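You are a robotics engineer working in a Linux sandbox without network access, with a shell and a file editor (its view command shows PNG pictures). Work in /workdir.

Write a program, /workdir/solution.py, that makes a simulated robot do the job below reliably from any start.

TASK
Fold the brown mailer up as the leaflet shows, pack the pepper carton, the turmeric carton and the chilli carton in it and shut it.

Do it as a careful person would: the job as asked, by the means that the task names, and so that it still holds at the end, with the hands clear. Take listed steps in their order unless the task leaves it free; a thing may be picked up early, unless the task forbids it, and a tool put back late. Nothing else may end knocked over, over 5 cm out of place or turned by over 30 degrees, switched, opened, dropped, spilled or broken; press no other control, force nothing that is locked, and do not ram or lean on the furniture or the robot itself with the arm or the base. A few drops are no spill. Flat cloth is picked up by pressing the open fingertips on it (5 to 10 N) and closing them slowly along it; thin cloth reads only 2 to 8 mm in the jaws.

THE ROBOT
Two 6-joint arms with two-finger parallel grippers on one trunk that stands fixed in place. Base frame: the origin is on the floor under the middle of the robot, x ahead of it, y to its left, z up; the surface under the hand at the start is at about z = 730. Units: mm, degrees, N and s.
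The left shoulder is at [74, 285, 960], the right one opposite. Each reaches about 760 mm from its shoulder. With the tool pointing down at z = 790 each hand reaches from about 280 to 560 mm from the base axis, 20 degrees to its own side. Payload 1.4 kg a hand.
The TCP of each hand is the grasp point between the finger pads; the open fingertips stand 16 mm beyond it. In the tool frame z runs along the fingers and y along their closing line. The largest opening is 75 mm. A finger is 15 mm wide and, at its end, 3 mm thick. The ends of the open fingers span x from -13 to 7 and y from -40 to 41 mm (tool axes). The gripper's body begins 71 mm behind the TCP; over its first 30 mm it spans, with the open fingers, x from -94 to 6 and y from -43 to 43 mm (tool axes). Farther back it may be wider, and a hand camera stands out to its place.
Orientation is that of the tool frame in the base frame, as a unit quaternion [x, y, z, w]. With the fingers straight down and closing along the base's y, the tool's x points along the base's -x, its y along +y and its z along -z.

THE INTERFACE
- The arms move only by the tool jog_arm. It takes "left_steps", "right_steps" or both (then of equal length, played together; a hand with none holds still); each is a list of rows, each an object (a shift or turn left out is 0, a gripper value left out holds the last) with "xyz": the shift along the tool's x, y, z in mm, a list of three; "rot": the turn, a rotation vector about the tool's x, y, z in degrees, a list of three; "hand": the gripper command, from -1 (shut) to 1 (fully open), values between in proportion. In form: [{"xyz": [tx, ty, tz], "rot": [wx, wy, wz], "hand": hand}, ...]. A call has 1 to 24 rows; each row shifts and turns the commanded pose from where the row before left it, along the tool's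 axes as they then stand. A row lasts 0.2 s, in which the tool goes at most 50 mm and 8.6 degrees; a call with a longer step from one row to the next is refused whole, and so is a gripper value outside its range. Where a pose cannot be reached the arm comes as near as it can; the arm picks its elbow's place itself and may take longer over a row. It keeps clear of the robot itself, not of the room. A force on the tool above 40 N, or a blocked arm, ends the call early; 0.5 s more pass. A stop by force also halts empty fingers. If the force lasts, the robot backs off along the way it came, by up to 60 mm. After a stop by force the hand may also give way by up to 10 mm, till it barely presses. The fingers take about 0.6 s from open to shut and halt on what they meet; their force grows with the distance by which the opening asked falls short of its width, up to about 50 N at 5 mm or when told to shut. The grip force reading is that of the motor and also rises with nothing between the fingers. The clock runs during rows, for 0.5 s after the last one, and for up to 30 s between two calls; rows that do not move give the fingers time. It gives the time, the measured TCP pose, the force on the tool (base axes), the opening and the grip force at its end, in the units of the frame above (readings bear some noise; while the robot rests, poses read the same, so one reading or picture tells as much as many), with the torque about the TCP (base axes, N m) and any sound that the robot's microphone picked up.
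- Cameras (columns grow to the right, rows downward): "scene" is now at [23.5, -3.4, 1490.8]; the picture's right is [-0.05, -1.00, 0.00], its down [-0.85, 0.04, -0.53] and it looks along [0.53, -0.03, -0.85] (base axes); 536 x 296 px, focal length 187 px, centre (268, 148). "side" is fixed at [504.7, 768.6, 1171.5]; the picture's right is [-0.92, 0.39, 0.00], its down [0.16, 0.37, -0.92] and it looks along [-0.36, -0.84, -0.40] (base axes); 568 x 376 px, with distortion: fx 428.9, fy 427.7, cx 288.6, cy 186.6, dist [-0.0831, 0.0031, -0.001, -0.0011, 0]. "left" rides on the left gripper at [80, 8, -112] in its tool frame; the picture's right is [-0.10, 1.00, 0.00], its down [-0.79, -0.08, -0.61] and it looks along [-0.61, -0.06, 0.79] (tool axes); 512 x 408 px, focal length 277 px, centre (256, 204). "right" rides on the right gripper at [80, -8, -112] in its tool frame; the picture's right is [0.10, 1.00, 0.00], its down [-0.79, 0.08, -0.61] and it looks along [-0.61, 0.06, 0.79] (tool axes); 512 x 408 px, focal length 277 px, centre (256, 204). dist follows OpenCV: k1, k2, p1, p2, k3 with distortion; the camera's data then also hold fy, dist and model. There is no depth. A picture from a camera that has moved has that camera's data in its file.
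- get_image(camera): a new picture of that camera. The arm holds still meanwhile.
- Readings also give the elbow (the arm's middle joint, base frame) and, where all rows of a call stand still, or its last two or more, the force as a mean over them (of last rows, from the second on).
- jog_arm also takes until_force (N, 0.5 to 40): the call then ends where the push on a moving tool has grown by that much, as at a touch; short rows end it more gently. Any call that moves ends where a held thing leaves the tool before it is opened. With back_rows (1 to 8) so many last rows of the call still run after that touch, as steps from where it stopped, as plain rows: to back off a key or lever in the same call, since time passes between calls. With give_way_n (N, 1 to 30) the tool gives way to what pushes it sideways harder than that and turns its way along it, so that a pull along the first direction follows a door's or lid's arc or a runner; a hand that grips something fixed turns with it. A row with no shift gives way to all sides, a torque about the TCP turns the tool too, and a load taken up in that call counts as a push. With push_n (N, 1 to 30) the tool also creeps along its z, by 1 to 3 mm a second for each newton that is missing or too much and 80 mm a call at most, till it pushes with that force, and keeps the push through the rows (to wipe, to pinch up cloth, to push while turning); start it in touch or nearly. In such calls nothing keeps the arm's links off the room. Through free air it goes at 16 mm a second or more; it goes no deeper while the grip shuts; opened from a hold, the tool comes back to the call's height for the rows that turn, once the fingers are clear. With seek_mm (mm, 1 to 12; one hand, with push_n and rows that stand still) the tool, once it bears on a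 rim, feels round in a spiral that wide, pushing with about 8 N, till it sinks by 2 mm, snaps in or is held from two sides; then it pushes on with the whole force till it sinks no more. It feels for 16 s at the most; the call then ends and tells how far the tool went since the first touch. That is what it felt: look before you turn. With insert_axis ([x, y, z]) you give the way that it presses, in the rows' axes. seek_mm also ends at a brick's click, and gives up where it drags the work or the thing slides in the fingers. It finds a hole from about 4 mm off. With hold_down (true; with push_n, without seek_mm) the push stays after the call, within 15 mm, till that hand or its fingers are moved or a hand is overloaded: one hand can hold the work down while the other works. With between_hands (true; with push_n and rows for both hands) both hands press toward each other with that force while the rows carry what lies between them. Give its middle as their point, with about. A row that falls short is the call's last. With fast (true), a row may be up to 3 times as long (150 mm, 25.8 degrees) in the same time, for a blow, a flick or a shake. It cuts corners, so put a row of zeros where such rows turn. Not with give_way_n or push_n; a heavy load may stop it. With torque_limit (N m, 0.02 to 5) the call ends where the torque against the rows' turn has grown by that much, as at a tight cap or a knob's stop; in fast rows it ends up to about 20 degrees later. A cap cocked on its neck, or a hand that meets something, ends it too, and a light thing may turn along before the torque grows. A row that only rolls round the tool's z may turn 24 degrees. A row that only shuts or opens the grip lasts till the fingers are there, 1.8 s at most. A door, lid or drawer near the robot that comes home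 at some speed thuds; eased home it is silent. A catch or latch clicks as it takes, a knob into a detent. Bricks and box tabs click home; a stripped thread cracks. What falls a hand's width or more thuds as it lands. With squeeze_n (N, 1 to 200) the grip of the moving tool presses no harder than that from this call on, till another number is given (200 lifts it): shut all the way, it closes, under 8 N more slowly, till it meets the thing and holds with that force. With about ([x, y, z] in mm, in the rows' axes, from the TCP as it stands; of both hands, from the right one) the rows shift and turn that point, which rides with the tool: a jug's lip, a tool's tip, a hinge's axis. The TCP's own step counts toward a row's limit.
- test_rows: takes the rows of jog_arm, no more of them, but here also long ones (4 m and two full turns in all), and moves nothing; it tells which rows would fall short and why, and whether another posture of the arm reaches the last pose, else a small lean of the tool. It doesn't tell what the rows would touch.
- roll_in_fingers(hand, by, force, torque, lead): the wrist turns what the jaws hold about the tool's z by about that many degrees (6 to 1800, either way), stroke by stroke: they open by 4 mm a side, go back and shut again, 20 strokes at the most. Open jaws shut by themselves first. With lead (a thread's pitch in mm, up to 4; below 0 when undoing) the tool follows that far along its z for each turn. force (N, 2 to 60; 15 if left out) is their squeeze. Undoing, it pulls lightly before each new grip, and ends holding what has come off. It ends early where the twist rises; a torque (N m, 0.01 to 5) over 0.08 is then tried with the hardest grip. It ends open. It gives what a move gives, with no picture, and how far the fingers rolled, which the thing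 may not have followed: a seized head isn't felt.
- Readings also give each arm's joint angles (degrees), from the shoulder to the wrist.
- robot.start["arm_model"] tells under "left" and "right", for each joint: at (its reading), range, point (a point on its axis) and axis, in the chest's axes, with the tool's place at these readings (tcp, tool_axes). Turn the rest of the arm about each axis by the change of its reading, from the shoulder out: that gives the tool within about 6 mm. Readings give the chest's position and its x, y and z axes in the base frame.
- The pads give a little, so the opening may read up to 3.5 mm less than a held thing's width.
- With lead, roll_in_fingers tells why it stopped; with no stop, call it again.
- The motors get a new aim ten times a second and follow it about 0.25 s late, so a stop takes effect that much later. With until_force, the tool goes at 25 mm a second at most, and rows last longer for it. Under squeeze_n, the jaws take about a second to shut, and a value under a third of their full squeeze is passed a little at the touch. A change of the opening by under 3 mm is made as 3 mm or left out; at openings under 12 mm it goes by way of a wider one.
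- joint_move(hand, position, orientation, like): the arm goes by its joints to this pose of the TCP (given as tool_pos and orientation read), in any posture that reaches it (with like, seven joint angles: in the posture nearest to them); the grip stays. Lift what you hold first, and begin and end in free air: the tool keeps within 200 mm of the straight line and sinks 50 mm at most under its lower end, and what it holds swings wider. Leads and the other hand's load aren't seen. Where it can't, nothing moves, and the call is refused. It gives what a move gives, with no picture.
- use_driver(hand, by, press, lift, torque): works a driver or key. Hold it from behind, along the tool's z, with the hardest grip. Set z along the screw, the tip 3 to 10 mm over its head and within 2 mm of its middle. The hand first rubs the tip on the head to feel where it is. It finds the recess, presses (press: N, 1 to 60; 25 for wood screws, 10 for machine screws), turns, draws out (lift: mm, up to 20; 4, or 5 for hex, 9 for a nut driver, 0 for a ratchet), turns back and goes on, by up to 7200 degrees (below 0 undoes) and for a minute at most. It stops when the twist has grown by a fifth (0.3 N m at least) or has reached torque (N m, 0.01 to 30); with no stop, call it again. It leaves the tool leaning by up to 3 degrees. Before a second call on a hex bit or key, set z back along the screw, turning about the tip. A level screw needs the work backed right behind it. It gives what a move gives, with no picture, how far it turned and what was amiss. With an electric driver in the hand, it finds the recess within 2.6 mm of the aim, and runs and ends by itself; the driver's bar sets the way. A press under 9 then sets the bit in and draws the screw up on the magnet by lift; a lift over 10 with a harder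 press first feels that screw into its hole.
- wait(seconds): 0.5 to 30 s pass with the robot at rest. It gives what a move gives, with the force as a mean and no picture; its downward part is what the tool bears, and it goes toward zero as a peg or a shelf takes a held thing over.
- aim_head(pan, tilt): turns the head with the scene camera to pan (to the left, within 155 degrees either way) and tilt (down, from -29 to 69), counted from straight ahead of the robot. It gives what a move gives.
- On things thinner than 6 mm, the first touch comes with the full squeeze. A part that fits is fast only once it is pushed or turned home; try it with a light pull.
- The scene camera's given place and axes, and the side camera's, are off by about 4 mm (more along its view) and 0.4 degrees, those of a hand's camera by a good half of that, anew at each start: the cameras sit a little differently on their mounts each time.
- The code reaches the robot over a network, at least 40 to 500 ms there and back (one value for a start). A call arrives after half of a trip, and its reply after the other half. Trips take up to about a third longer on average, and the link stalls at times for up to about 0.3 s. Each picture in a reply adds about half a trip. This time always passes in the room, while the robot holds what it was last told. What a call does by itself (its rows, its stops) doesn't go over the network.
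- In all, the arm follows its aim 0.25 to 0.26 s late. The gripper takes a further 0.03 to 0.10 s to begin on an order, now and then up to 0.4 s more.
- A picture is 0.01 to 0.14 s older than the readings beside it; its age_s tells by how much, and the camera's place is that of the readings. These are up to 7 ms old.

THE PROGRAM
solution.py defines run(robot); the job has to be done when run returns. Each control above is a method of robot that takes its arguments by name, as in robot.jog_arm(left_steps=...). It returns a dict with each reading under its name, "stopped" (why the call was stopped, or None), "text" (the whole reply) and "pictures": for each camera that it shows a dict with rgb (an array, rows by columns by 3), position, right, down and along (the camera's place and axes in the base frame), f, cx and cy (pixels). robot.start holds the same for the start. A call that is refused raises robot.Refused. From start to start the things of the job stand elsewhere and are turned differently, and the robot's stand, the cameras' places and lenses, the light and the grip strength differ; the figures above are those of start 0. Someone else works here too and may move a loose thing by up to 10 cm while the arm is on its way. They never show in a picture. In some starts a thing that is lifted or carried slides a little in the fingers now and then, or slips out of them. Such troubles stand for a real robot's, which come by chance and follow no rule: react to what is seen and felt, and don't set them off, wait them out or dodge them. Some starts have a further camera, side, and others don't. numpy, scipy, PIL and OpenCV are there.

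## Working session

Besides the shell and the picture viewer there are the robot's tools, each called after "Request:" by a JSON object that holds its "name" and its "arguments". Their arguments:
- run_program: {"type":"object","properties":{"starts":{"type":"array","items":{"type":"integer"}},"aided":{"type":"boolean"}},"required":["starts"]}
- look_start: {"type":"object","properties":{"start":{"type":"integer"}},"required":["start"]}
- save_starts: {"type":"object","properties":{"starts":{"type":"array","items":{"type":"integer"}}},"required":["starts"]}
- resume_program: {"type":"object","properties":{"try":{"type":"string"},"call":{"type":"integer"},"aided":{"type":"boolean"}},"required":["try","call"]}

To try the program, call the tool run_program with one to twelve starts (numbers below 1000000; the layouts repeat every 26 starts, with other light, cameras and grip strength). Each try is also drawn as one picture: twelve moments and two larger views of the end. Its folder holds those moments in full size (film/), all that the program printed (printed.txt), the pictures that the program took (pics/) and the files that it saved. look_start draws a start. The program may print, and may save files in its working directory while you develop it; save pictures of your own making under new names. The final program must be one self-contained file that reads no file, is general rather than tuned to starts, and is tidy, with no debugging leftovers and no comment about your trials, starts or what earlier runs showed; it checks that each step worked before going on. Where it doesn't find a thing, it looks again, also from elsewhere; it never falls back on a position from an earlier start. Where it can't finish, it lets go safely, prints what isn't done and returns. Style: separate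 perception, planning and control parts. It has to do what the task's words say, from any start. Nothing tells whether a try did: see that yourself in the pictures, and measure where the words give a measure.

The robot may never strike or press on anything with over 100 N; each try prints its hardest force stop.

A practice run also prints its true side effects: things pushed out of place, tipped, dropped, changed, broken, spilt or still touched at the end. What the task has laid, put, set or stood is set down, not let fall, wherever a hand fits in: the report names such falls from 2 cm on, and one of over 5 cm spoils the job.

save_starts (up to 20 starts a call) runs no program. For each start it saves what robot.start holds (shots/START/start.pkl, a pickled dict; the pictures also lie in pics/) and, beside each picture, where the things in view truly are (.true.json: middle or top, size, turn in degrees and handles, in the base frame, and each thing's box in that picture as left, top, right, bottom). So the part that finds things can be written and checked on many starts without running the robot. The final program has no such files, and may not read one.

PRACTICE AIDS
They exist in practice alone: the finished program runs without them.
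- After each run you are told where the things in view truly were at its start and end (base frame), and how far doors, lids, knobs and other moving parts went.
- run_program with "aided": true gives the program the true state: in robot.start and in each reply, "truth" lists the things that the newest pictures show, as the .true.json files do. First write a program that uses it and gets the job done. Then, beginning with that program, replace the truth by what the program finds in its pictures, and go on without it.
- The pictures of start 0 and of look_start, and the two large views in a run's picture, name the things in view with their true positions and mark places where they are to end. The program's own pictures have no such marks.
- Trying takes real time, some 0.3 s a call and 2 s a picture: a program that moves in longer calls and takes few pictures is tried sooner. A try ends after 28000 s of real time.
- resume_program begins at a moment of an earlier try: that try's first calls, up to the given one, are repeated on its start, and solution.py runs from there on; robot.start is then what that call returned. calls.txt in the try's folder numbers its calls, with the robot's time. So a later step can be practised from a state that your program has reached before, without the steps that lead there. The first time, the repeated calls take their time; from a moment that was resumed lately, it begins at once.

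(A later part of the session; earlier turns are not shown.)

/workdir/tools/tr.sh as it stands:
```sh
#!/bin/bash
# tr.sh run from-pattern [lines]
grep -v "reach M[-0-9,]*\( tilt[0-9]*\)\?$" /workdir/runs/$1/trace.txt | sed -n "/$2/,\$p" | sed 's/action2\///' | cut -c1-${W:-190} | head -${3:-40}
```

```bash
cd /workdir; for s in 1 10 20; do echo "--- $s"; W=170 tools/tr.sh 044_start$s "== shutting" 34 | grep -v "go_to_view/reach M[-0-9,]*$"; done
```

```text
--- 1
#239 516s == shutting the lid
#241 527s shut_lid/take_lid M394,9,-83 |l [60 48 80] F[ 0 -1  1] w1
#242 529s shut_lid/tilt_lid M385,6,-90 back=90 lid=3 |l [60 44 81] F[-0 -0 -0] w1
#246 533s look41 rr 0.82 1.2s dM[ 2.5 -1.8  0.2] innerL=84:+8 topL=95:-9 lid=3:+1 tuck=0:+6
#248 540s shut_lid/fold_wing M383,6,-90 wingR=90 |r [80 15 92] F[1 2 0] w56
#249 544s shut_lid/fold_wing M387,6,-90 wingR=172 |r [58 14 83] F[-1 -2  5] w4
#250 546s shut_lid/release_lid M388,7,-91 |l [131  23 104] F[-1 -2  2] w56
#254 554s look42 ll 0.87 0.8s dM[ 1.2 -2.   0.5] topL=95:-9 wingR=172:-0 tuck=0:+6
#256 561s shut_lid/fold_wing M389,7,-91 wingL=87 |l [80 12 92] F[ 1  3 -1] w57
#257 564s shut_lid/fold_wing M393,7,-92 wingL=172 |l [59 15 83] F[ 0 -3  5] w4
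#258 567s shut_lid/release_lid M392,7,-92 wingL=94 |l [130  23 105] F[-2 -3  1] w56
#259 569s shut_lid/tilt_lid M393,6,-93 tilt1 lid=26 |r [58 32 81] F[1 0 5] w4
#263 575s look43 ll 0.82 2.9s dM[ 3.  -1.2 -0.3] topL=95:-9 wingL=94:+16 lid=26:+61 wingR=172:-218~6 tuck=0:+87
#264 581s shut_lid/reach M395,-17,-92 tilt33 topL=95
#265 582s shut_lid M394,-17,-95 tilt40 topR=87 |l [73 -1 79] F[5 0 5] w44
#265 582s TROUBLE stopped in row 4 (left hand): the force on the tool passed its limit at 48 N (the readings are from after the stop); the commanded pose is now the measu
#266 584s withdraw/shift M389,-12,-93 tilt36 lid=71 |l [ 72 -22 118] F[ 1 -1 -2] w44
#267 586s withdraw/shift M409,-14,-96 lid=38 wingR=104 |r [121  35  83] F[-2 -0 -3] w45
#268 588s clear_hands/shift M409,-14,-96 |r [147  23 198] F[-1  0 -2] w45
#269 590s clear_hands/shift M409,-14,-96 |l [ 97 -18 199] F[-1  1 -1] w44
#272 593s look44 rl 0.79 2.4s dM[ 1.4 -0.9  0.2] front?=90:+1 topL=95:-9 wingL=93:+16 lid=38:+51 wingR=104:-143 tuck=1:+84
#275 599s look45 rl 0.78 0.2s dM[ 1.7 -0.6 -0.2] topL=95:-9 wingL=93:+15 lid=38:+50 wingR=104:-145 tuck=1:+85
--- 10
#254 488s == shutting the lid
#256 498s shut_lid/take_lid M374,-26,-84 |l [60 49 81] F[ 0 -1  1] w1
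#257 500s shut_lid/tilt_lid M370,-26,-90 tilt1 lid=4 |l [57 43 82] F[ 0  1 -0] w1
#261 503s look41 rr 0.83 0.8s dM[-4.5  2.7  0.9] tuck=0:+6 lid=4:-0 topL=95:-8 innerL=84:+9
#263 510s shut_lid/fold_wing M370,-26,-91 wingR=88 |r [80 16 92] F[ 2  2 -2] w57
#264 513s shut_lid/fold_wing M371,-26,-91 wingR=172 |r [59 16 82] F[-3 -2  3] w4
#265 515s shut_lid/release_lid M372,-26,-92 back=90 |l [129  27 105] F[-2 -1 -1] w56
#269 521s look42 ll 0.88 0.6s dM[-6.   2.4  1.1] innerR=98:-5 wingR=172:-1 tuck=0:+6 topL=95:-8
#271 528s shut_lid/fold_wing M373,-26,-92 wingL=90 |l [78 14 95] F[ 2  0 -2] w57
#272 531s shut_lid/fold_wing M376,-27,-92 wingL=172 |l [57 16 84] F[-0 -0  6] w4
#273 534s shut_lid/release_lid M375,-26,-92 wingL=92 |l [128  24 104] F[-1  0 -2] w56
#274 535s shut_lid/tilt_lid M378,-23,-93 tilt1 lid=27 |r [59 31 79] F[-0  1  2] w3
#275 539s go_to_view/reach M378,-23,-93 tilt1 back=91
#278 541s look43 ll 0.85 1.0s dM[-4.6  2.5  0.4] innerR=98:-5 tuck=0:+4 lid=27:-0 wingL=92:-1 topL=95:-8
#280 547s shut_lid M379,-24,-93 tuck=106 |l [ 14 -19 109] F[ 0 -1  2] w44
#281 548s shut_lid M381,-24,-93 |l [ 12 -24 108] F[-2  3  2] w36
#282 551s shut_lid/release_lid M382,-25,-95 wingR=103 |r [131   2  89] F[-1 -1 -2] w56
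#284 558s shut_lid M393,-17,-75 tuck=97 lid=34 |r [ 86 -38 115] F[0 1 0] w0
#286 563s shut_lid M393,-17,-75 tuck=88 lid=69 |l [  6 -37  57] F[ 0 -1  3] w36
#287 566s shut_lid M390,-13,-77 tuck=49 lid=86 |l [ 11 -57  57] F[ 2 -2  5] w50
#288 568s withdraw/shift M380,3,-79 lid=46 |l [ 59  -4 158] F[-2  2  0] w50
#292 572s look44 rl 0.54 REJECTED 4.0s
#292 572s look45 rl 0.89 FAR 5.5s dM[-3.8  3.1  0.1] tuck=49:-2 lid=46:-1 topL=95:-8 innerL=84:+9
--- 20
#255 578s == shutting the lid
#257 590s shut_lid/take_lid M406,47,-85 |l [60 58 78] F[1 4 0] w1
#258 591s shut_lid/tilt_lid M398,42,-90 back=91 lid=2 |l [60 49 79] F[-0  0 -2] w1
#259 593s go_to_view/reach M398,42,-90 front=82
#262 596s look41 rr 0.80 0.8s dM[-1.2  0.5 -0.8] lid=2:+4 topR=81:+4
#264 604s shut_lid/fold_wing M398,42,-90 wingR=95 |r [78 17 94] F[ 2 -2  0] w57
#265 607s shut_lid/fold_wing M401,43,-90 wingR=172 |r [56 16 83] F[-1  1  4] w4
#266 610s shut_lid/release_lid M403,43,-91 |l [130  26 105] F[-2 -3  1] w56
#270 618s look42 ll 0.80 0.6s dM[-0.3  2.6 -0.2] innerR=98:-5 wingR=172:+0
#272 625s shut_lid/fold_wing M404,43,-92 wingL=88 |l [79 13 93] F[ 2  2 -1] w57
#273 628s shut_lid/fold_wing M408,43,-92 wingL=172 lid=4 |l [57 15 83] F[ 1 -4  6] w4
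#274 631s shut_lid/release_lid M407,43,-92 wingL=94 |l [128  23 105] F[-2 -3  1] w56
#275 633s shut_lid/tilt_lid M406,42,-92 tilt1 lid=27 |r [57 35 82] F[-0  0  4] w4
#279 639s look43 ll 0.82 1.5s dM[ 1.5  0.9 -1.4] wingL=94:+0 lid=28:+0 innerR=98:-5
#281 647s shut_lid M404,41,-91 tuck=119 |l [ 14 -15 106] F[ 2 -5  2] w44
#282 648s shut_lid M406,41,-92 tuck=111 |l [ 12 -24 105] F[-2  3  1] w36
#283 651s shut_lid/release_lid M405,39,-93 topR=83 innerR=96 wingR=103 |r [129   4  90] F[-2  1 -2] w56
#285 660s shut_lid M418,44,-75 lid=35 tuck=100 |r [ 82 -38 115] F[-1  3 -1] w0
#287 666s shut_lid M420,45,-74 lid=68 tuck=98 |l [  8 -35  56] F[0 1 2] w36
#288 669s shut_lid M414,48,-74 lid=79 wingR=106 tuck=95 |l [ 11 -53  62] F[ 2 -2 20] w50
#289 671s withdraw/shift M403,61,-75 lid=43 wingR=103 tuck=62 |l [ 62  -2 156] F[-1  1 -2] w50
#293 675s look44 rl 0.84 2.0s dM[ 0.8  1.8 -0.3] lid=43:-1 tuck=62:-0
```

```bash
cd /workdir && W=165 tools/tr.sh 044_start8 "== rolling" 70 | grep -v "go_to_view/reach\|withdraw/shift M[-0-9,]* |\|hold_wall M[-0-9,]* |" | head -48
```

```text
#141 310s == rolling the side walls in
#141 310s == standing the back wall up
#143 319s stand_back/take_lid M397,44,-90 back=72 lid=11 wingR=4 |r [59 65 79] F[ 1 -1  2] w1
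#144 321s stand_back M397,44,-90 back=92 lid=-19 |r [59 51 80] F[0 5 6] w1
#146 327s stand_back M397,44,-90 back=85 wingR=12 |r [144  63 108] F[-1 -5  1] w40
#150 334s look32 rr 0.81 2.5s dM[-1.7 -0.2 -0.2] wingL=-1:-1 back=85:+1 lid=-5:-1 wingR=12:-1
#152 343s roll_side M397,45,-90 outerL=1 outerR=22 topR=11 innerR=10 |r [167  -7  42] F[ 1  3 -2] w0 |l [ 57 -48  34] F[ 1 -1  4] w1
#153 347s roll_side M397,45,-90 outerR=90 topR=97 |r [77 -6 38] F[ 1 -2  2] w50
#154 350s roll_side M397,45,-90 innerR=65 |r [52 -5 29] F[ 4 -3  3] w12
#155 352s withdraw/shift M398,45,-90 front=85 innerR=67 |l [ 85 -47  75] F[-1  1 -3] w40
#156 354s roll_side/shift M398,46,-90 |l [196 -48  84] F[-1 -2  1] w40
#157 356s roll_side/latch_wall M405,60,-92 front=83 fearR=95 topR=89 innerR=76 bearR=96 |r [66 -3 27] F[ 5 -1 19] w14
#158 357s roll_side/latch_wall M405,60,-92 |r [67 -3 27] F[ 5 -3 21] w16
#159 358s roll_side/latch_wall M405,60,-92 topR=86 innerR=80 |r [69 -2 28] F[ 2 -2 22] w18
#160 360s roll_side/latch_wall M397,35,-90 front=80 fearR=89 topR=71 innerR=76 bearR=90 |r [83 -6 26] F[-3  2 -1] w27
#161 362s withdraw/shift M382,39,-92 front=72 fearR=86 outerR=52 topR=53 innerR=55 |r [ 82 -30  70] F[-1  2 -1] w30
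#164 365s look33 rl 0.81 3.0s dM[-2.1  0.2  0.1] wingL=-1:-0~4 front?=72:+1 back?=85:+1 outerR=52:+2 topR=53:-24~5 innerR=55:+24~5 wingR=12:-4
#164 365s == rolling the side walls in
#166 374s hold_wall/pinch_wall M382,36,-92 fearL=88 front=89 |l [ 56 -47  35] F[ 1 -2  1] w1
#167 375s hold_wall/pinch_wall M396,39,-91 tilt1 |l [ 60 -35  36] F[ 1 -2  1] w1
#172 381s look34 rr 0.86 1.3s dM[-2.1  0.6 -0.6] wingL=-1:+0 topR=53:-16~5 innerR=55:+13~5
#174 388s roll_side M395,40,-90 fearR=88 outerR=77 innerR=61 bearR=123 |r [49 -6 49] F[ 1 -3  3] w50
#175 392s roll_side M397,43,-90 back=92 outerR=88 topR=-8 innerR=122 bearR=132 wingR=16 |r [44 -5 39] F[ 8 -5 27] w35
#176 394s withdraw/shift M397,43,-90 front=72 topR=-11 innerR=126 bearR=129 |l [ 89 -48  73] F[-2  0 -2] w40
#177 396s roll_side/shift M397,43,-90 outerR=90 topR=-13 innerR=130 bearR=124 |l [198 -49  86] F[-1 -1  1] w40
#178 397s roll_side/latch_wall M411,65,-94 lid=-11 topR=-3 innerR=124 bearR=119 wingR=24 |r [55  2 32] F[ 2 -3 25] w28
#179 398s roll_side/latch_wall M413,65,-94 back=91 lid=-5 topR=54 bearR=90 wingR=18 |r [65  3 31] F[ 0 -1 26] w8
#180 400s roll_side/latch_wall M413,65,-94 |r [66  4 31] F[-1 -3 26] w9
#181 402s roll_side/latch_wall M398,33,-92 topR=40 innerR=110 |r [82 -6 24] F[-3  2 -1] w27
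#182 404s withdraw/shift M366,25,-92 tilt17 back=89 outerR=87 topR=34 innerR=105 |r [ 83 -30  69] F[-2  2 -1] w30
#185 406s look35 rl 0.73 8.7s dM[-2.5 -1.1 -0.1] wingL=-1:+2 front?=71:+1 back?=89:-0 tuck=0:+5 outerR=52:+45 topR=14:+65~7 innerR=74:+27~7 wingR=16:-4
#185 406s == rolling the side walls in
#186 418s pinch_wall/reach M364,42,-93 topR=23 innerR=88
#187 421s hold_wall/pinch_wall M366,38,-91 front=90 back=86 fearR=91 topR=14 innerR=74 |r [ 47 -46  36] F[ 2 -2  1] w1
#188 423s hold_wall/pinch_wall M396,40,-90 |r [ 46 -14  36] F[ 1 -3  1] w1
#193 428s look36 ll 0.80 0.2s dM[-2.1 -0.4  0.6] outerR=51:+39 topR=14:+72 innerR=74:+18
#195 435s roll_side M398,36,-90 innerL=10 topL=11 outerL=19 |r [ 45 -47  35] F[ 4 -1  5] w1 |l [167  -7  40] F[ 2  3 -2] w0
#196 439s roll_side M398,36,-90 innerL=13 topL=103 outerL=90 fearL=90 |l [77 -7 36] F[ 1 -1  4] w50
#197 442s roll_side M398,36,-90 innerL=59 |l [50 -4 28] F[ 1 -2  5] w13
#198 444s withdraw/shift M398,36,-90 outerR=49 |r [ 75 -49  74] F[-2  2 -1] w40
#199 446s roll_side/shift M398,36,-90 innerL=60 outerR=40 topR=2 innerR=57 |r [183 -48  85] F[-0  2 -1] w40
#200 448s roll_side/latch_wall M410,19,-87 innerL=67 topL=96 fearL=95 bearL=94 front=87 |l [60 -1 26] F[ 5 -5 19] w14
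#201 449s roll_side/latch_wall M410,19,-87 |l [61  0 26] F[ 4 -5 24] w16
#202 450s roll_side/latch_wall M410,19,-87 |l [64 -1 25] F[ 2 -4 25] w19
#203 452s roll_side/latch_wall M398,49,-90 innerL=55 topL=93 outerL=89 fearL=89 bearL=89 front=84 |l [83 -5 24] F[-3  2 -0] w27
#204 454s withdraw/shift M377,61,-87 tilt14 innerL=51 topL=85 |l [ 83 -31  68] F[-1  1 -2] w30
#207 457s look37 rl 0.70 6.7s dM[-2.5 -0.3  0.1] innerL=38:+59~5 topL=60:+19~6 outerL=52:+23 wingL=-1:+0~3 front?=82:-10 back?=86:+1 tuck=0:+6 topR=2:+85 innerR=58:+
#207 457s == rolling the side walls in
```

```bash
cd /workdir && W=165 tools/tr.sh 044_start15 "== rolling" 50 | grep -v "go_to_view/reach\|withdraw/shift M[-0-9,]* |\|hold_wall M[-0-9,]* |" | sed -n '7,32p'; for s in 1 3 5 7 10 20; do grep "latch_wall" runs/044_start$s/trace.txt | sed 's/roll_side.latch_wall M[-0-9,]*//' | grep -v "w2[0-9]" | cut -c1-120; done
```

```text
#156 340s roll_side M371,-21,-90 outerR=24 topR=11 innerR=10 |r [167  -8  42] F[ 2  2 -3] w0 |l [ 55 -49  34] F[4 0 8] w1
#157 344s roll_side M371,-21,-90 outerR=90 topR=101 |r [78 -8 35] F[ 2 -0  2] w50
#158 347s roll_side M371,-21,-90 innerR=61 |r [53 -6 26] F[ 2 -0  6] w14
#159 349s withdraw/shift M371,-21,-90 front=85 |l [ 86 -47  75] F[-1  1 -1] w40
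#160 351s roll_side/shift M372,-21,-90 topR=99 innerR=64 |l [197 -49  86] F[-2  2 -1] w40
#161 352s roll_side/latch_wall M376,-7,-92 fearR=95 topR=93 innerR=70 bearR=95 |r [68 -6 24] F[ 5 -2 20] w15
#162 354s roll_side/latch_wall M376,-7,-92 |r [71 -5 25] F[ 4 -4 23] w18
#163 355s roll_side/latch_wall M376,-7,-92 topR=91 innerR=74 |r [72 -5 25] F[ 4 -5 25] w20
#164 357s roll_side/latch_wall M373,-28,-92 fearR=89 front=80 outerR=88 topR=76 bearR=89 |r [83 -6 23] F[-2  2 -2] w27
#165 358s withdraw/shift M343,-33,-93 tilt15 topR=67 innerR=69 |r [ 81 -31  67] F[-3  2 -2] w30
#168 361s look33 rl 0.77 2.8s dM[-1.6  4.3 -0. ] wingL=-2:-1~4 front?=80:-12 outerR=52:+41 topR=55:+23~6 back?=86:+2 innerR=54:+49~6 wingR=13:-1
#168 361s == rolling the side walls in
#169 367s pinch_wall/reach M347,-28,-97 front=69 topR=57
#170 370s hold_wall/pinch_wall M346,-35,-96 fearR=91 front=90 topR=50 back=90 |r [ 48 -47  36] F[ 1 -2  1] w1
#171 371s hold_wall/pinch_wall M370,-28,-90 |r [ 43 -19  36] F[ 1 -3  0] w1
#176 376s look34 ll 0.83 0.8s dM[-0.1  4.5  0.4] wingL=-2:-1 outerR=52:+38 topR=50:+37 innerR=55:+37
#178 383s roll_side M372,-29,-90 topL=11 outerL=22 innerL=10 |r [ 40 -47  34] F[ 4 -2  8] w1 |l [167  -7  44] F[ 2  4 -2] w0
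#179 386s roll_side M372,-29,-90 topL=102 outerL=90 |l [78 -7 37] F[ 2 -1  2] w50
#180 390s roll_side M372,-29,-90 innerL=61 |l [52 -4 28] F[ 3 -2  2] w13
#181 392s withdraw/shift M372,-29,-90 front=86 |r [ 70 -48  75] F[-1 -1 -2] w40
#182 394s roll_side/shift M372,-30,-90 topL=100 innerL=63 topR=43 innerR=40 |r [180 -48  85] F[-1 -2 -1] w40
#183 395s roll_side/latch_wall M377,-41,-89 bearL=96 topL=94 innerL=69 front=84 fearL=93 |l [68 -5 26] F[ 6 -3 20] w15
#184 397s roll_side/latch_wall M377,-41,-89 |l [70 -5 27] F[ 5 -3 22] w18
#185 398s roll_side/latch_wall M377,-41,-89 |l [72 -5 28] F[ 3 -3 24] w20
#186 400s roll_side/latch_wall M369,-18,-91 bearL=89 topL=74 outerL=88 innerL=76 front=79 topR=45 fearL=89 innerR=42 |l [84 -6 25] F[-2  1 -2] w27
#187 401s withdraw/shift M352,-10,-88 tilt13 topL=65 innerL=67 |l [ 81 -30  69] F[-2  2 -1] w30
#152 345s  fearR=95 topR=83 innerR=85 bearR=96 |r [73 -4 25] F[ 6 -3 20] w14
#153 347s  front=81 fearR=90 topR=85 innerR=96 bearR=90 |r [76 -4 25] F[ 4 -2 18] w11
#154 348s  topR=88 innerR=93 |r [76 -4 25] F[ 4 -2 20] w13 HEARD click
#174 390s  innerL=104 topL=76 |l [68 -1 26] F[ 1 -0 14] w8
#175 392s  innerL=94 topL=86 |l [68 -1 26] F[ 3 -0 18] w10
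#176 393s  innerL=84 topL=97 |l [69 -2 26] F[ 2  0 20] w12 HEARD click
#168 354s  front=81 topR=82 innerR=99 |r [74 -2 26] F[ 0 -0 19] w8
#169 355s  topR=88 innerR=92 |r [75 -3 26] F[ 3  0 19] w11 HEARD click
#189 395s  innerL=95 topL=86 outerL=90 |l [78 -6 26] F[ 2 -0 16] w9
#190 396s  innerL=87 topL=93 |l [78 -6 26] F[ 4 -2 18] w11 HEARD click
#166 326s  front=82 fearR=90 topR=76 innerR=105 |r [74 -2 26] F[ 2 -1 17] w8
#167 327s  topR=87 innerR=94 |r [74 -3 26] F[ 3 -2 16] w10
#168 328s  topR=94 innerR=86 |r [73 -3 25] F[ 3 -2 18] w12 HEARD click
#188 366s  innerL=73 topL=91 bearL=95 fearL=96 |l [67 -3 27] F[ 6 -6 20] w14
#189 367s  innerL=107 topL=73 bearL=90 fearL=90 |l [66  2 27] F[-0  1 18] w9
#190 368s  innerL=95 topL=86 |l [66  1 26] F[ 1 -1 22] w12
#160 371s  front=80 innerR=108 topR=72 |r [69  0 28] F[ 1 -1 18] w8
#161 372s  innerR=97 topR=84 |r [70 -0 27] F[ 3 -2 20] w10
#162 374s  innerR=93 topR=88 |r [72 -0 27] F[ 1 -0 21] w12 HEARD click
#182 416s  topL=89 innerL=76 fearL=96 bearL=95 |l [67 -1 28] F[ 5 -4 21] w14
#183 418s  topL=72 innerL=108 fearL=90 bearL=90 |l [67  2 28] F[-1 -1 19] w9
#184 419s  topL=84 innerL=96 |l [67  1 27] F[ 1 -0 21] w11
#166 329s  fearR=95 front=82 topR=85 innerR=82 bearR=96 |r [67 -1 25] F[ 5 -5 23] w14
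#167 330s  fearR=90 front=81 topR=70 innerR=110 bearR=90 |r [72  2 26] F[ 0 -1 19] w10
#168 332s  topR=84 innerR=96 |r [73  1 26] F[ 2 -1 23] w13
#188 371s  topL=76 innerL=104 |l [68 -0 27] F[ 2 -1 18] w7
#189 372s  topL=86 innerL=95 |l [68 -1 27] F[ 2 -1 21] w10
#190 373s  topL=97 innerL=84 |l [69 -2 27] F[ 3 -1 20] w12 HEARD click
#149 353s  front=83 fearR=95 topR=88 bearR=96 innerR=78 |r [63 -3 25] F[ 2 -1 18] w14
#150 355s  front=81 fearR=90 topR=71 bearR=90 innerR=109 |r [62 -0 25] F[ 0 -0 20] w9
#151 357s  topR=83 innerR=97 |r [64 -1 24] F[ 1  0 20] w12
#171 401s  innerL=81 topL=86 fearL=96 bearL=95 |l [66 -1 28] F[ 4 -4 21] w13
#172 402s  |l [67 -0 28] F[ 5 -4 21] w15
#173 404s  innerL=96 fearL=90 bearL=90 |l [70  0 27] F[ 1  0 22] w12
```

```bash
cd /workdir && ls && wc -l src/*.py && cat src/job.py
```

```text
old
pics
runs
shots
solution.py
src
start0
tools
v
   214 src/arms.py
    58 src/blank.py
    99 src/cartons.py
   512 src/job.py
   149 src/kin.py
     9 src/main.py
   123 src/pic.py
    89 src/route.py
    71 src/solid.py
   155 src/stage.py
   171 src/strokes.py
   363 src/track.py
    92 src/world.py
   181 src/x_dev.py
  2286 total


class Worker:
    """The moves and looks that all steps are made of."""
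    FLAT_VIEWS = [((62, 40, 0), (8, -12), -60, 310), ((95, 40, 0), (5, -14), 0, 270), ((62, 40, 0), (20, 10), -90, 240),
                  ((62, 40, 0), (45, -5), -90, 260), ((62, 40, 0), (12, -33), -96, 250), ((62, 40, 0), (35, 0), -140, 260),
                  ((62, 40, 0), (32, 0), 0, 250)]
    BOX_VIEWS = [((40, 15, 45), (14, -20), -55, 300), ((30, 15, 45), (42, -8), -20, 290), ((35, 15, 45), (16, -36), -96, 290),
                 ((45, 15, 45), (45, -8), -90, 290)]
    HIGH_VIEW = ((60, 10, 0), (10, -14), -55, 420)

    def __init__(self, robot):
        self.robot, self.world, self.driver = robot, World(), Driver(robot)
        self.arms, self.move = self.driver.arms, self.driver.move
        self.eyes, self.strokes = Eyes(robot, self.arms, self.world), Strokes(self.world)
        self.router, self.stager = Router(self.arms, self.world), Stager(self.arms, self.world)
        self.holder = self.carried = None

    def reach(self, goals):
        goals = {side: self.arms[side].nearest(goal) for side, goal in goals.items()}
        try:
            moves = self.router.plan(goals)
        except NoWay:
            if len(goals) < 2:
                raise
            self.reach({RIGHT: self.stager.at_rest(RIGHT)})
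            moves = self.router.plan(goals)
        for paths in moves:
            self.driver.play(paths)
            for side in paths:
                self.arms[side].aim = goals[side]

    def stroke(self, side, keys, speed=60.0, rest=0):
        if min(self.stager.gap({side: key.aim, -side: self.arms[-side].aim}) for key in keys) < 3:
            raise NoWay('the other hand is in the way')
        self.eyes.tracker.loosen(**{crease: 9.0 for key in keys for crease in key.angles})
        self.move({side: [key.aim for key in keys]}, speed, rest)
        for key in keys:
            self.world.angles.update(key.angles)

    def press(self, side, aim, others=None):
        """One hand presses the card down, while the other may go to its place."""
        self.reach({side: aim.backed(20), **(others or {})})
        self.move({side: [aim.backed(3), aim]}, 45)

    def shift(self, side, shifts, through=()):
        """Moves a hand by the first of these shifts that it reaches."""
        arm = self.arms[side]
        aims = [(through[-1] if through else arm.aim).moved(shift) for shift in shifts]
        self.move({side: [*through, next((aim for aim in aims if arm.margin(aim) > 1), aims[-1])]}, 110)

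    def withdraw(self, side, way, through=()):
        """Draws a hand back along its fingers, or more upwards where it has to."""
        along = (through[-1] if through else self.arms[side].aim).R[:, 2]
        self.shift(side, [part * way * unit(lift * Z - along) for part in (1, 0.6, 0.3) for lift in (0, 1, 9)], through)

    def let_go(self, side, opening=30.0):
        arm = self.arms[side]
        if self.holder == side:
            self.holder = None
            self.eyes.tracker.loosen(front=6)
        self.withdraw(side, 50, [arm.aim.backed(0), arm.aim.backed(0).opened(max(opening, arm.aim.opening))])

    def go_to_view(self, view, sides, frame=None):
        """Brings these hands to a viewpoint, and tells which of them got there."""
        frame = level(*self.world.mailer[:2, 3], -90, BOARD_Z) if frame is None else frame
        frame[0, 3] = max(frame[0, 3], 300)
        goals = {side: self.stager.viewpoint(side, frame, *view) for side in sides}
        for some in [sides] + [[side] for side in sides if len(sides) > 1]:
            if self.stager.gap({side: goals[side] if side in some else arm.aim for side, arm in self.arms.items()}) > 20:
                with suppress(NoWay):
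                    self.reach({side: goals[side] for side in some})
                    return some
        return []

    def free_hands(self):
        return [side for side in self.arms if side != self.holder]

    def views(self):
        return self.BOX_VIEWS if self.world.angles['back'] > 30 else self.FLAT_VIEWS[:4]

    def look(self, shift=6.0, turn=3.0, views=None):
        """Looks at the mailer with the free hands, from more viewpoints where the first ones do not bear the model out."""
        tracker, pictures = self.eyes.tracker, []
        tracker.loosen(shift, turn, **dict.fromkeys(CREASES, 1.5))
        for view in views or self.views():
            pictures = (pictures + [self.eyes.picture(side) for side in self.go_to_view(view, self.free_hands())])[-2:]
            if len(pictures) > 1:
                if tracker.update(pictures):
                    return pictures
                tracker.loosen(6, 3)
                if tracker.update(pictures, far=True):
                    return pictures
        raise Trouble('the mailer is not where it was')

    def calibrate(self, views):
        """Looks at the resting mailer from several postures, to learn where the hands truly are."""
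        pictures = []
        for view in views:
            taken = [self.eyes.picture(side) for side in self.go_to_view(view, self.free_hands())]
            pictures += [picture for picture in taken if self.eyes.tracker.update([picture])]
        if len({picture.arm.side for picture in pictures}) < 2:
            raise Trouble('the hands do not see the mailer')
        return pictures

    def survey(self):
        """Finds the mailer from the head, with the hands out of the way."""
        self.reach({side: self.stager.aside(side) for side in self.arms})
        for pan, tilt in ((0, 58), (-20, 50), (20, 66)):
            self.robot.aim_head(pan=pan, tilt=tilt)
            scene = self.eyes.picture()
            if (self.eyes.find_blank if self.world.angles['back'] < 30 else self.eyes.find_mailer)(scene):
                return scene
        raise Trouble('the mailer is not found')

    def recover(self):
        """Frees the hands and finds the mailer again, from high above it or from the head."""
        for ask_head in (False, True, True):
            try:
                self.clear_hands()
                if ask_head:
                    self.survey()
                self.look(12, 6, [self.HIGH_VIEW])
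                return self.look(3, 2)
            except Trouble as trouble:
                print(f'While looking again: {trouble}.')
        raise Failure('finding the mailer again')

    def clear_hands(self):
        """Sets down what is carried, lets go and lifts both hands over all that may stand on the board."""
        if self.carried:
            (side, aim), self.carried = self.carried, None
            if self.arms[side].width > 34:
                self.reach({side: aim.moved(72 * Z)})
                self.move({side: aim}, 60)
        for side in sorted(self.arms, key=lambda side: side == self.holder):
            arm = self.arms[side]
            if self.stager.room(side, arm.aim, self.world.obstacles()) < 25 or arm.where(TIP)[2] < BOARD_Z + 70:
                with suppress(Trouble):
                    self.let_go(side, 45 if side == self.holder or arm.width > 0.6 else 0)
        self.holder = None
        for side, arm in self.arms.items():
            if (rise := BOARD_Z + 200 - arm.where(TIP)[2]) > 10:
                with suppress(Trouble):
                    self.shift(side, [part * rise * (Z - side * out * Y) for part in (1, 0.7, 0.4) for out in (0.3, 0)])

    def give_up(self):
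        try:
            self.clear_hands()
        except (Trouble, self.robot.Refused) as trouble:
            print(f'The hands are not clear: {trouble}.')

    def ensure(self, what, done, action, tries=3):
        """Acts until the pictures show that a step is done."""
        for _ in range(tries):
            if done():
                return
            try:
                action()
            except Trouble as trouble:
                print(f'While {what}: {trouble}.')
                self.recover()
        if not done():
            raise Failure(what)


class Job(Worker):
    """The steps of the leaflet, in their order."""
    LEANING_SLOPE, LID_SLOPE, TUCK_SLOPE = 73.0, 94.0, 118.0

    def work(self):
        angles = self.world.angles
        self.get_ready()
        self.ensure('folding the front wall up', lambda: angles['front'] > 55, self.fold_front)
        self.ensure('lifting the lid', lambda: angles['back'] > 35, self.lift_lid)
        self.ensure('folding the back wall up', lambda: angles['back'] > 74, self.fold_back)
        for side in (LEFT, RIGHT):
            self.ensure('folding the ears in', lambda: not self.open_ears(side), lambda: self.fold_ears(side))
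        for side in (RIGHT, LEFT):
            self.ensure('rolling the side walls in', lambda: self.world.locked(side), lambda: self.roll_side(side), 4)
        for name in CartonFinder.COLOURS:
            self.ensure(f'packing the {name} carton', lambda: self.world.in_box(name), lambda: self.pack(name), 5)
        self.ensure('shutting the lid', self.is_shut, self.shut_lid)

    def get_ready(self):
        self.ensure('looking for the blank', lambda: self.eyes.tracker.knows_arms(), self.first_look)

    def first_look(self):
        pictures = [self.survey()]
        pictures += [picture for side in self.arms if self.eyes.tracker.update([picture := self.eyes.picture(side)])]
        self.eyes.find_cartons(pictures + self.calibrate(self.FLAT_VIEWS[:2]))

    def lay_blank(self, goal):
        def placed():
            D = inv(goal) @ self.world.mailer
            return abs(D[0, 3] - D[1, 3]) < 7 and np.hypot(*D[:2, 3]) < 15 and abs(heading(D)) < 4

        self.ensure('clearing the board', lambda: not self.stager.in_the_way(goal), lambda: self.clear_way(goal), 8)
        self.ensure('laying the blank straight', placed, lambda: self.drag(goal), 8)

    def clear_way(self, goal):
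        name = self.stager.in_the_way(goal)[0]
        side = self.stager.nearer_hand(name)
        self.pull_carton(side, name, self.stager.free_spot(side, name, self.stager.taken_ground(goal)))

    def drag(self, goal):
        end, ways = self.stager.drag(goal)
        self.reach({side: way[0].moved(21 * Z) for side, way in ways.items()})
        pressing = {side: [replace(aim, force=-11 * Z) for aim in way] for side, way in ways.items()}
        self.move({side: [way[0].moved(2 * Z)] + pressing[side] for side, way in ways.items()}, 45, rest=1)
        for _ in range(4):
            lags = {side: (way[-1].point - self.arms[side].where()) * [1, 1, 0] for side, way in ways.items()}
            if max(map(np.linalg.norm, lags.values())) < 3:
                break
            self.move({side: replace(arm.aim, point=arm.aim.point + 0.9 * lags[side]) for side, arm in self.arms.items()}, 45, rest=1)
        self.move({side: [pressing[side][-1], way[-1].moved(25 * Z)] for side, way in ways.items()}, 100)
        self.world.mailer = end
        self.look(8, 4)

    def fold_front(self):
        self.lay_blank(self.stager.work_place(at_edge=True))
        if not self.eyes.tracker.knows_arms(closely=True):
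            self.calibrate(self.FLAT_VIEWS[1:])
        under, over, away = self.strokes.front_wall()
        self.press(LEFT, self.strokes.press(LEFT, -10, 24, (30, 15), -44), {RIGHT: under[0].aim})
        self.stroke(RIGHT, under[1:], 40)
        self.stroke(RIGHT, over, rest=1)
        self.stroke(RIGHT, away, 100)
        self.withdraw(LEFT, 40)
        self.look()

    def pinch_wall(self, side, u, lean):
        """Takes the front wall between the fingers, follows its edge up and draws the mailer to its work place."""
        grip, front = self.strokes.wall_grip(side, u, lean), np.radians(self.world.angles['front'])
        slack, drop = 52 * np.cos(front), 52 * (1 - np.sin(front))
        around = grip.moved(-slack / 2 * self.world.mailer[:3, 1] - drop * Z).opened(34 + abs(slack))
        self.reach({side: around.backed(48 + drop), -side: self.stager.at_rest(-side)})
        self.holder = side
        self.move({side: [around, grip]}, rest=2)
        if self.arms[side].width < 0.6:
            raise Trouble('the front wall is not between the fingers')
        place = self.stager.work_place()
        self.move({side: self.strokes.wall_grip(side, u, lean, place)}, 40)
        self.world.mailer, self.world.angles['front'] = place, 90.0

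    def release_wall(self):
        """Lets the front wall go; it leans out until a side wall holds its ear."""
        if self.holder:
            self.let_go(self.holder, 40)
            self.world.angles['front'] = 86.0 if any(map(self.world.locked, self.arms)) else 68.0

    def hold_wall(self, side):
        """Pinches the front wall, sets the mailer on its work place and holds it down there."""
        if self.holds_wall(side):
            return
        self.release_wall()
        self.pinch_wall(side, 49 if self.world.locked(side) else 56, 36)
        self.move({side: replace(self.arms[side].aim, force=-8 * Z)}, 40)
        self.look(8, 4)
        if not self.holds_wall(side):
            raise Trouble('the front wall has slid in the fingers')

    def holds_wall(self, side):
        u, v, _ = apply(inv(self.world.mailer), self.arms[side].where())
        return self.holder == side and self.arms[side].width > 0.6 and abs(v + 46) < 9 and 30 < side * u < 78

    def square_up(self):
        """Brings the mailer back to its work place if it has strayed."""
        off = inv(self.stager.work_place()) @ self.world.mailer
        if np.hypot(*off[:2, 3]) > 55 or abs(heading(off)) > 6:
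            self.hold_wall(LEFT)
            self.release_wall()
            self.look()

    def lift_lid(self):
        """Tips the blank to get a finger under the lid, and gives the back wall its first fold."""
        self.pinch_wall(LEFT, 40, 15)
        self.look(8, 4)
        strokes, grip = self.strokes, self.arms[LEFT].aim
        beside = [strokes.under_lid(*point).aim for point in ((142, 150, 22), (138, 150, 7), (100, 150, 6))]
        self.reach({RIGHT: beside[0]})
        self.move({LEFT: [strokes.tipped(grip, LEFT, 10)] * 2, RIGHT: beside[1:]})
        self.move({LEFT: [grip, grip.opened(30), grip.opened(30).moved(44 * Z)]})
        self.holder = None
        self.press(LEFT, strokes.press(LEFT, 66, -8, (40, -6), -140))
        self.world.angles.update(front=74, back=5, lid=1, wingR=10)
        self.eyes.tracker.loosen(5, 2, back=2, lid=2, wingR=2.9)
        self.eyes.tracker.update([self.eyes.picture(RIGHT)])
        self.stroke(RIGHT, strokes.lid_lift(), 80)
        self.withdraw(LEFT, 50)
        self.look(8, 4)

    def fold_back(self):
        self.square_up()
        rise, over, away = self.strokes.back_wall()
        self.press(LEFT, self.strokes.flap_press(LEFT), {RIGHT: rise[0].aim})
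        self.stroke(RIGHT, rise[1:], 80)
        self.stroke(RIGHT, over, 40)
        self.driver.wait(14)
        self.stroke(RIGHT, away, 100)
        self.withdraw(LEFT, 50)
        self.world.angles.update(front=64, bearL=-15, bearR=-15)
        self.eyes.tracker.loosen(front=9, bearL=9, bearR=9)
        self.look(10, 5)

    def open_ears(self, side):
        return [wall for wall in ('back', 'front') if self.world.angles[wall[0] + 'ear' + SUFFIX[side]] < 72]

    def fold_ears(self, side):
        self.hold_wall(-side)
        for wall in self.open_ears(side):
            keys, away = self.strokes.ear(side, wall)
            self.reach({side: keys[0].aim.backed(35)})
            self.stroke(side, keys, 70, rest=2)
            self.stroke(side, away, 100)
        self.eyes.tracker.loosen(**{'wing' + SUFFIX[side]: 6})
        self.look(3, 2)

    def stand_back(self, side):
        """Takes the lid, pushes the back wall upright with it and leans it back out of the way."""
        self.hold_wall(-side)
        self.take_lid(side)
        self.world.angles.update(back=90, lid=-5)
        upright, push = self.strokes.lid_grip(side, self.LEANING_SLOPE), 0 if self.world.locked(-side) else 6
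        self.move({side: [upright, replace(upright, force=self.world.mailer[:3, :3] @ [0, -push, -3])]}, 40)
        self.driver.wait(3)
        self.move({side: [upright, upright.opened(40), upright.opened(40).backed(90)]}, 70)
        self.world.angles['wing' + SUFFIX[side]] = 6
        self.eyes.tracker.loosen(back=6 * bool(push), lid=9, wingR=6, wingL=6)
        self.look(3, 2)

    def roll_side(self, side):
        strokes, angles = self.strokes, self.world.angles
        self.ensure('standing the back wall up', lambda: self.world.free_to_roll(side), lambda: self.stand_back(side))
        self.hold_wall(-side)
        held, (under, roll, shut) = self.arms[-side].aim, strokes.side_wall(side)
        if angles['outer' + SUFFIX[side]] > 25:
            over = strokes.over_wall(side)
            self.reach({side: over[0].aim})
            self.stroke(side, over[1:] + roll[-1:])
        else:
            self.reach({side: under[0]})
            tipping = [strokes.tipped(held, -side, 8)] * 2 + [held.backed(0), held]
            self.move({side: under[1:] + [roll[0].aim, roll[1].aim], -side: tipping}, 50)
            self.stroke(side, roll[2:], 70)
        self.stroke(side, shut, 40, rest=3)
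        self.release_wall()
        self.shift(-side, [side * way * Y + 10 * Z for way in (110, 80, 55)])
        self.latch_wall(side)
        self.eyes.tracker.loosen(wingR=9, wingL=9, back=9)
        self.look(10, 5)
        if self.world.locked(side):
            folds = dict(outer=89.5, top=87, inner=93, fear=89.5, bear=89.5)
            self.eyes.tracker.settle(**{name + SUFFIX[side]: angle for name, angle in folds.items()})
            self.eyes.tracker.settle(**{wall: 89.5 for wall in ('front', 'back') if angles[wall] > 78})

    def latch_wall(self, side):
        """Tilts the clamped wall inwards till its tab clicks into the base, and lets go."""
        clamp, self.holder = self.strokes.wall_clamp, side
        self.driver.sounds()
        for tilt in (13, 18, 23):
            self.move({side: clamp(side, tilt, force=(2, 0, -10))}, rest=1)
            if 'click' in self.driver.sounds():
                break
        self.move({side: [clamp(side, tilt, 27, u=81), clamp(side, 0, 27)]}, 80)
        self.let_go(side)

    def see_carton(self, side, name):
        """Looks for a carton with one hand from where it is, then from above its last place, then from the head."""
        if self.eyes.find_cartons([self.eyes.picture(side)], [name]).get(name, 99) < 3:
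            return
        if name in self.world.cartons:
            place = self.world.cartons[name][:2, 3]
            for lean in (-15, -40, 15):
                if self.go_to_view(((0, 0, 10), (0, lean), -90, 290), [side], self.stager.facing(side, place)):
                    if self.eyes.find_cartons([self.eyes.picture(side)], [name]).get(name, 99) < 6:
                        return
        self.world.cartons.pop(name, None)
        self.eyes.find_cartons([self.survey()] + [self.eyes.picture(side) for side in self.arms], [name])
        if name not in self.world.cartons:
            raise Trouble(f'the {name} carton is not found')

    def pull_carton(self, side, name, goal):
        """Draws a carton over the board with a fingertip on its top."""
        first, last = self.stager.carton_pull(side, name, goal)
        self.reach({side: first.opened(60).backed(55), -side: self.stager.at_rest(-side)})
        expected = self.world.cartons[name][:3, 3].copy()
        self.see_carton(side, name)
        if np.linalg.norm(self.world.cartons[name][:3, 3] - expected) > 30:
            return
        first, last = self.stager.carton_pull(side, name, goal)
        self.reach({side: first.backed(28)})
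        self.move({side: [first.moved(3 * Z), replace(first, force=-11 * Z)]}, 40)
        self.move({side: replace(last, force=-11 * Z)}, 70, rest=1)
        self.move({side: [last.moved(15 * Z - 10 * unit(last.point - first.point)), last.opened(60).backed(55)]}, 120)
        self.world.cartons[name][:2, 3] = goal
        self.see_carton(side, name)

    def take_carton(self, name):
        """Grips a carton across its width, after drawing it to where that can be done. Gives the hand and its lean."""
        if name not in self.world.cartons:
            self.see_carton(RIGHT, name)
        for _ in range(6):
            side = self.stager.nearer_hand(name)
            self.reach({-side: self.stager.at_rest(-side)})
            if not (grip := self.stager.carton_grip(side, name)):
                self.pull_carton(side, name, self.stager.free_spot(side, name))
                continue
            self.reach({side: grip[1].moved(45 * Z)})
            self.see_carton(side, name)
            if (grip := self.stager.carton_grip(side, name)) and np.linalg.norm(grip[1].point + 45 * Z - self.arms[side].aim.point) < 25:
                lean, aim = grip
                self.reach({side: aim.moved(25 * Z)})
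                self.move({side: [aim, aim.opened(30)]}, rest=2)
                if abs(self.arms[side].width - 38.5) > 3:
                    raise Trouble(f'the {name} carton is not between the fingers')
                return side, lean
        raise Trouble(f'the {name} carton cannot be taken')

    def pack(self, name):
        side, lean = self.take_carton(name)
        arm, tracker = self.arms[side], self.eyes.tracker
        del self.world.cartons[name]
        self.holder, self.carried = side, (side, arm.aim)
        self.move({side: arm.aim.moved(72 * Z)}, 100)
        self.reach({side: self.stager.carton_place(side, lean)[0]})
        tracker.loosen(3, 1.5)
        if not tracker.update([self.eyes.picture(side, self.stager.held_carton(arm.aim, lean))]):
            self.look()
        home = self.lower_carton(side, lean)
        self.move({side: home}, 40, rest=1)
        self.holder = self.carried = None
        aside = self.world.mailer[:3, 0] / 3
        self.move({side: [home.moved(max(width - 40, 0) * aside).opened(width) for width in (34, 34, 37, 37, 40, 40, 43)]}, rest=2)
        self.withdraw(side, 70)
        self.see_packed(name)

    def lower_carton(self, side, lean):
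        """Lowers the carried carton to the mailer's floor, a little to one side if it lands on something."""
        for nudge in (0, 3.5, -3.5):
            over, down, home = self.stager.carton_place(side, lean, nudge)
            self.reach({side: over})
            self.move({side: [down.towards(over, 0.25), down]}, 50, rest=1)
            if self.arms[side].where()[2] < down.point[2] + 4.5:
                return home
            self.move({side: over}, 80)
        raise Trouble('the carton does not go down')

    def see_packed(self, name):
        """Looks into the mailer, from more viewpoints if the first do not show a carton."""
        for first in range(len(self.BOX_VIEWS)):
            pictures = self.look(4, 2, self.BOX_VIEWS[first:] + self.BOX_VIEWS[:first])
            if name in self.eyes.find_cartons(pictures, doubt=10):
                return

    def is_shut(self):
        return self.world.angles['back'] + self.world.angles['lid'] > 172

    def take_lid(self, side, others=None):
        strokes, angles = self.strokes, self.world.angles
        slope = angles['back'] + angles['lid']
        grip = replace(strokes.lid_grip(side, slope, 60), R=strokes.lid_grip(side, max(slope, 72)).R)
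        self.reach({side: grip.backed(90), **(others or {})})
        self.move({side: [grip, strokes.lid_grip(side, max(slope, 76), 12), strokes.lid_grip(side, max(slope, 78))]}, 70, rest=2)
        if self.arms[side].width < 0.6:
            raise Trouble('the lid is not between the fingers')

    def tilt_lid(self, slope):
        self.world.mailer = self.stager.work_place()
        self.stroke(self.holder, [Key(self.strokes.lid_grip(self.holder, slope), {'lid': slope - self.world.angles['back']})], 50)

    def release_lid(self, side, slope):
        self.move({side: self.strokes.lid_release(side, slope)}, 70)
        wing = 'wing' + SUFFIX[side]
        self.world.angles[wing] = min(self.world.angles[wing], 98)

    def fold_wing(self, side):
        self.look()
        slope = self.world.angles['back'] + self.world.angles['lid']
        keys = self.strokes.wing(side, slope)
        self.reach({side: keys[0].aim.backed(30)})
        self.stroke(side, keys[:4], 70)
        self.stroke(side, keys[4:], 50, rest=2)
        return slope

    def shut_lid(self):
        strokes = self.strokes
        self.take_lid(LEFT, {RIGHT: self.stager.at_rest(RIGHT)})
        self.holder = LEFT
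        self.tilt_lid(self.LID_SLOPE)
        slope = self.fold_wing(RIGHT)
        self.release_lid(LEFT, slope)
        self.holder = RIGHT
        self.release_lid(LEFT, self.fold_wing(LEFT))
        self.tilt_lid(self.TUCK_SLOPE)
        self.look()
        slope = self.world.angles['back'] + self.world.angles['lid']
        self.reach({LEFT: strokes.tuck(LEFT, slope, -35, 44).aim})
        self.stroke(LEFT, [strokes.tuck(LEFT, slope, tuck, 44, push=push) for tuck, push in ((0, 0), (35, 2), (65, 3), (95, 4.5), (112, 5))])
        self.stroke(LEFT, [strokes.tuck(LEFT, slope, 113, 36)], rest=2)
        self.release_lid(RIGHT, slope)
        self.holder = None
        way = strokes.wing_spread(RIGHT, slope)
        self.reach({RIGHT: way[0]})
        self.move({RIGHT: way[1:]}, 60)
        self.reach({RIGHT: self.stager.at_rest(RIGHT)})
        self.stroke(LEFT, [strokes.tuck(LEFT, slope, 113, 36, lean, inward=2) for slope, lean in ((132, 12), (144, 22), (157, 30))], 40)
        self.stroke(LEFT, [strokes.lid_top(LEFT, *key) for key in ((159, 36, 10, 2), (165, 50, 0, 2), (180, 50, -5, 6))], 40, rest=2)
        self.withdraw(LEFT, 115)
        self.world.angles['lid'] = 90
        self.eyes.tracker.loosen(lid=9)
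        self.look(8, 4)
```

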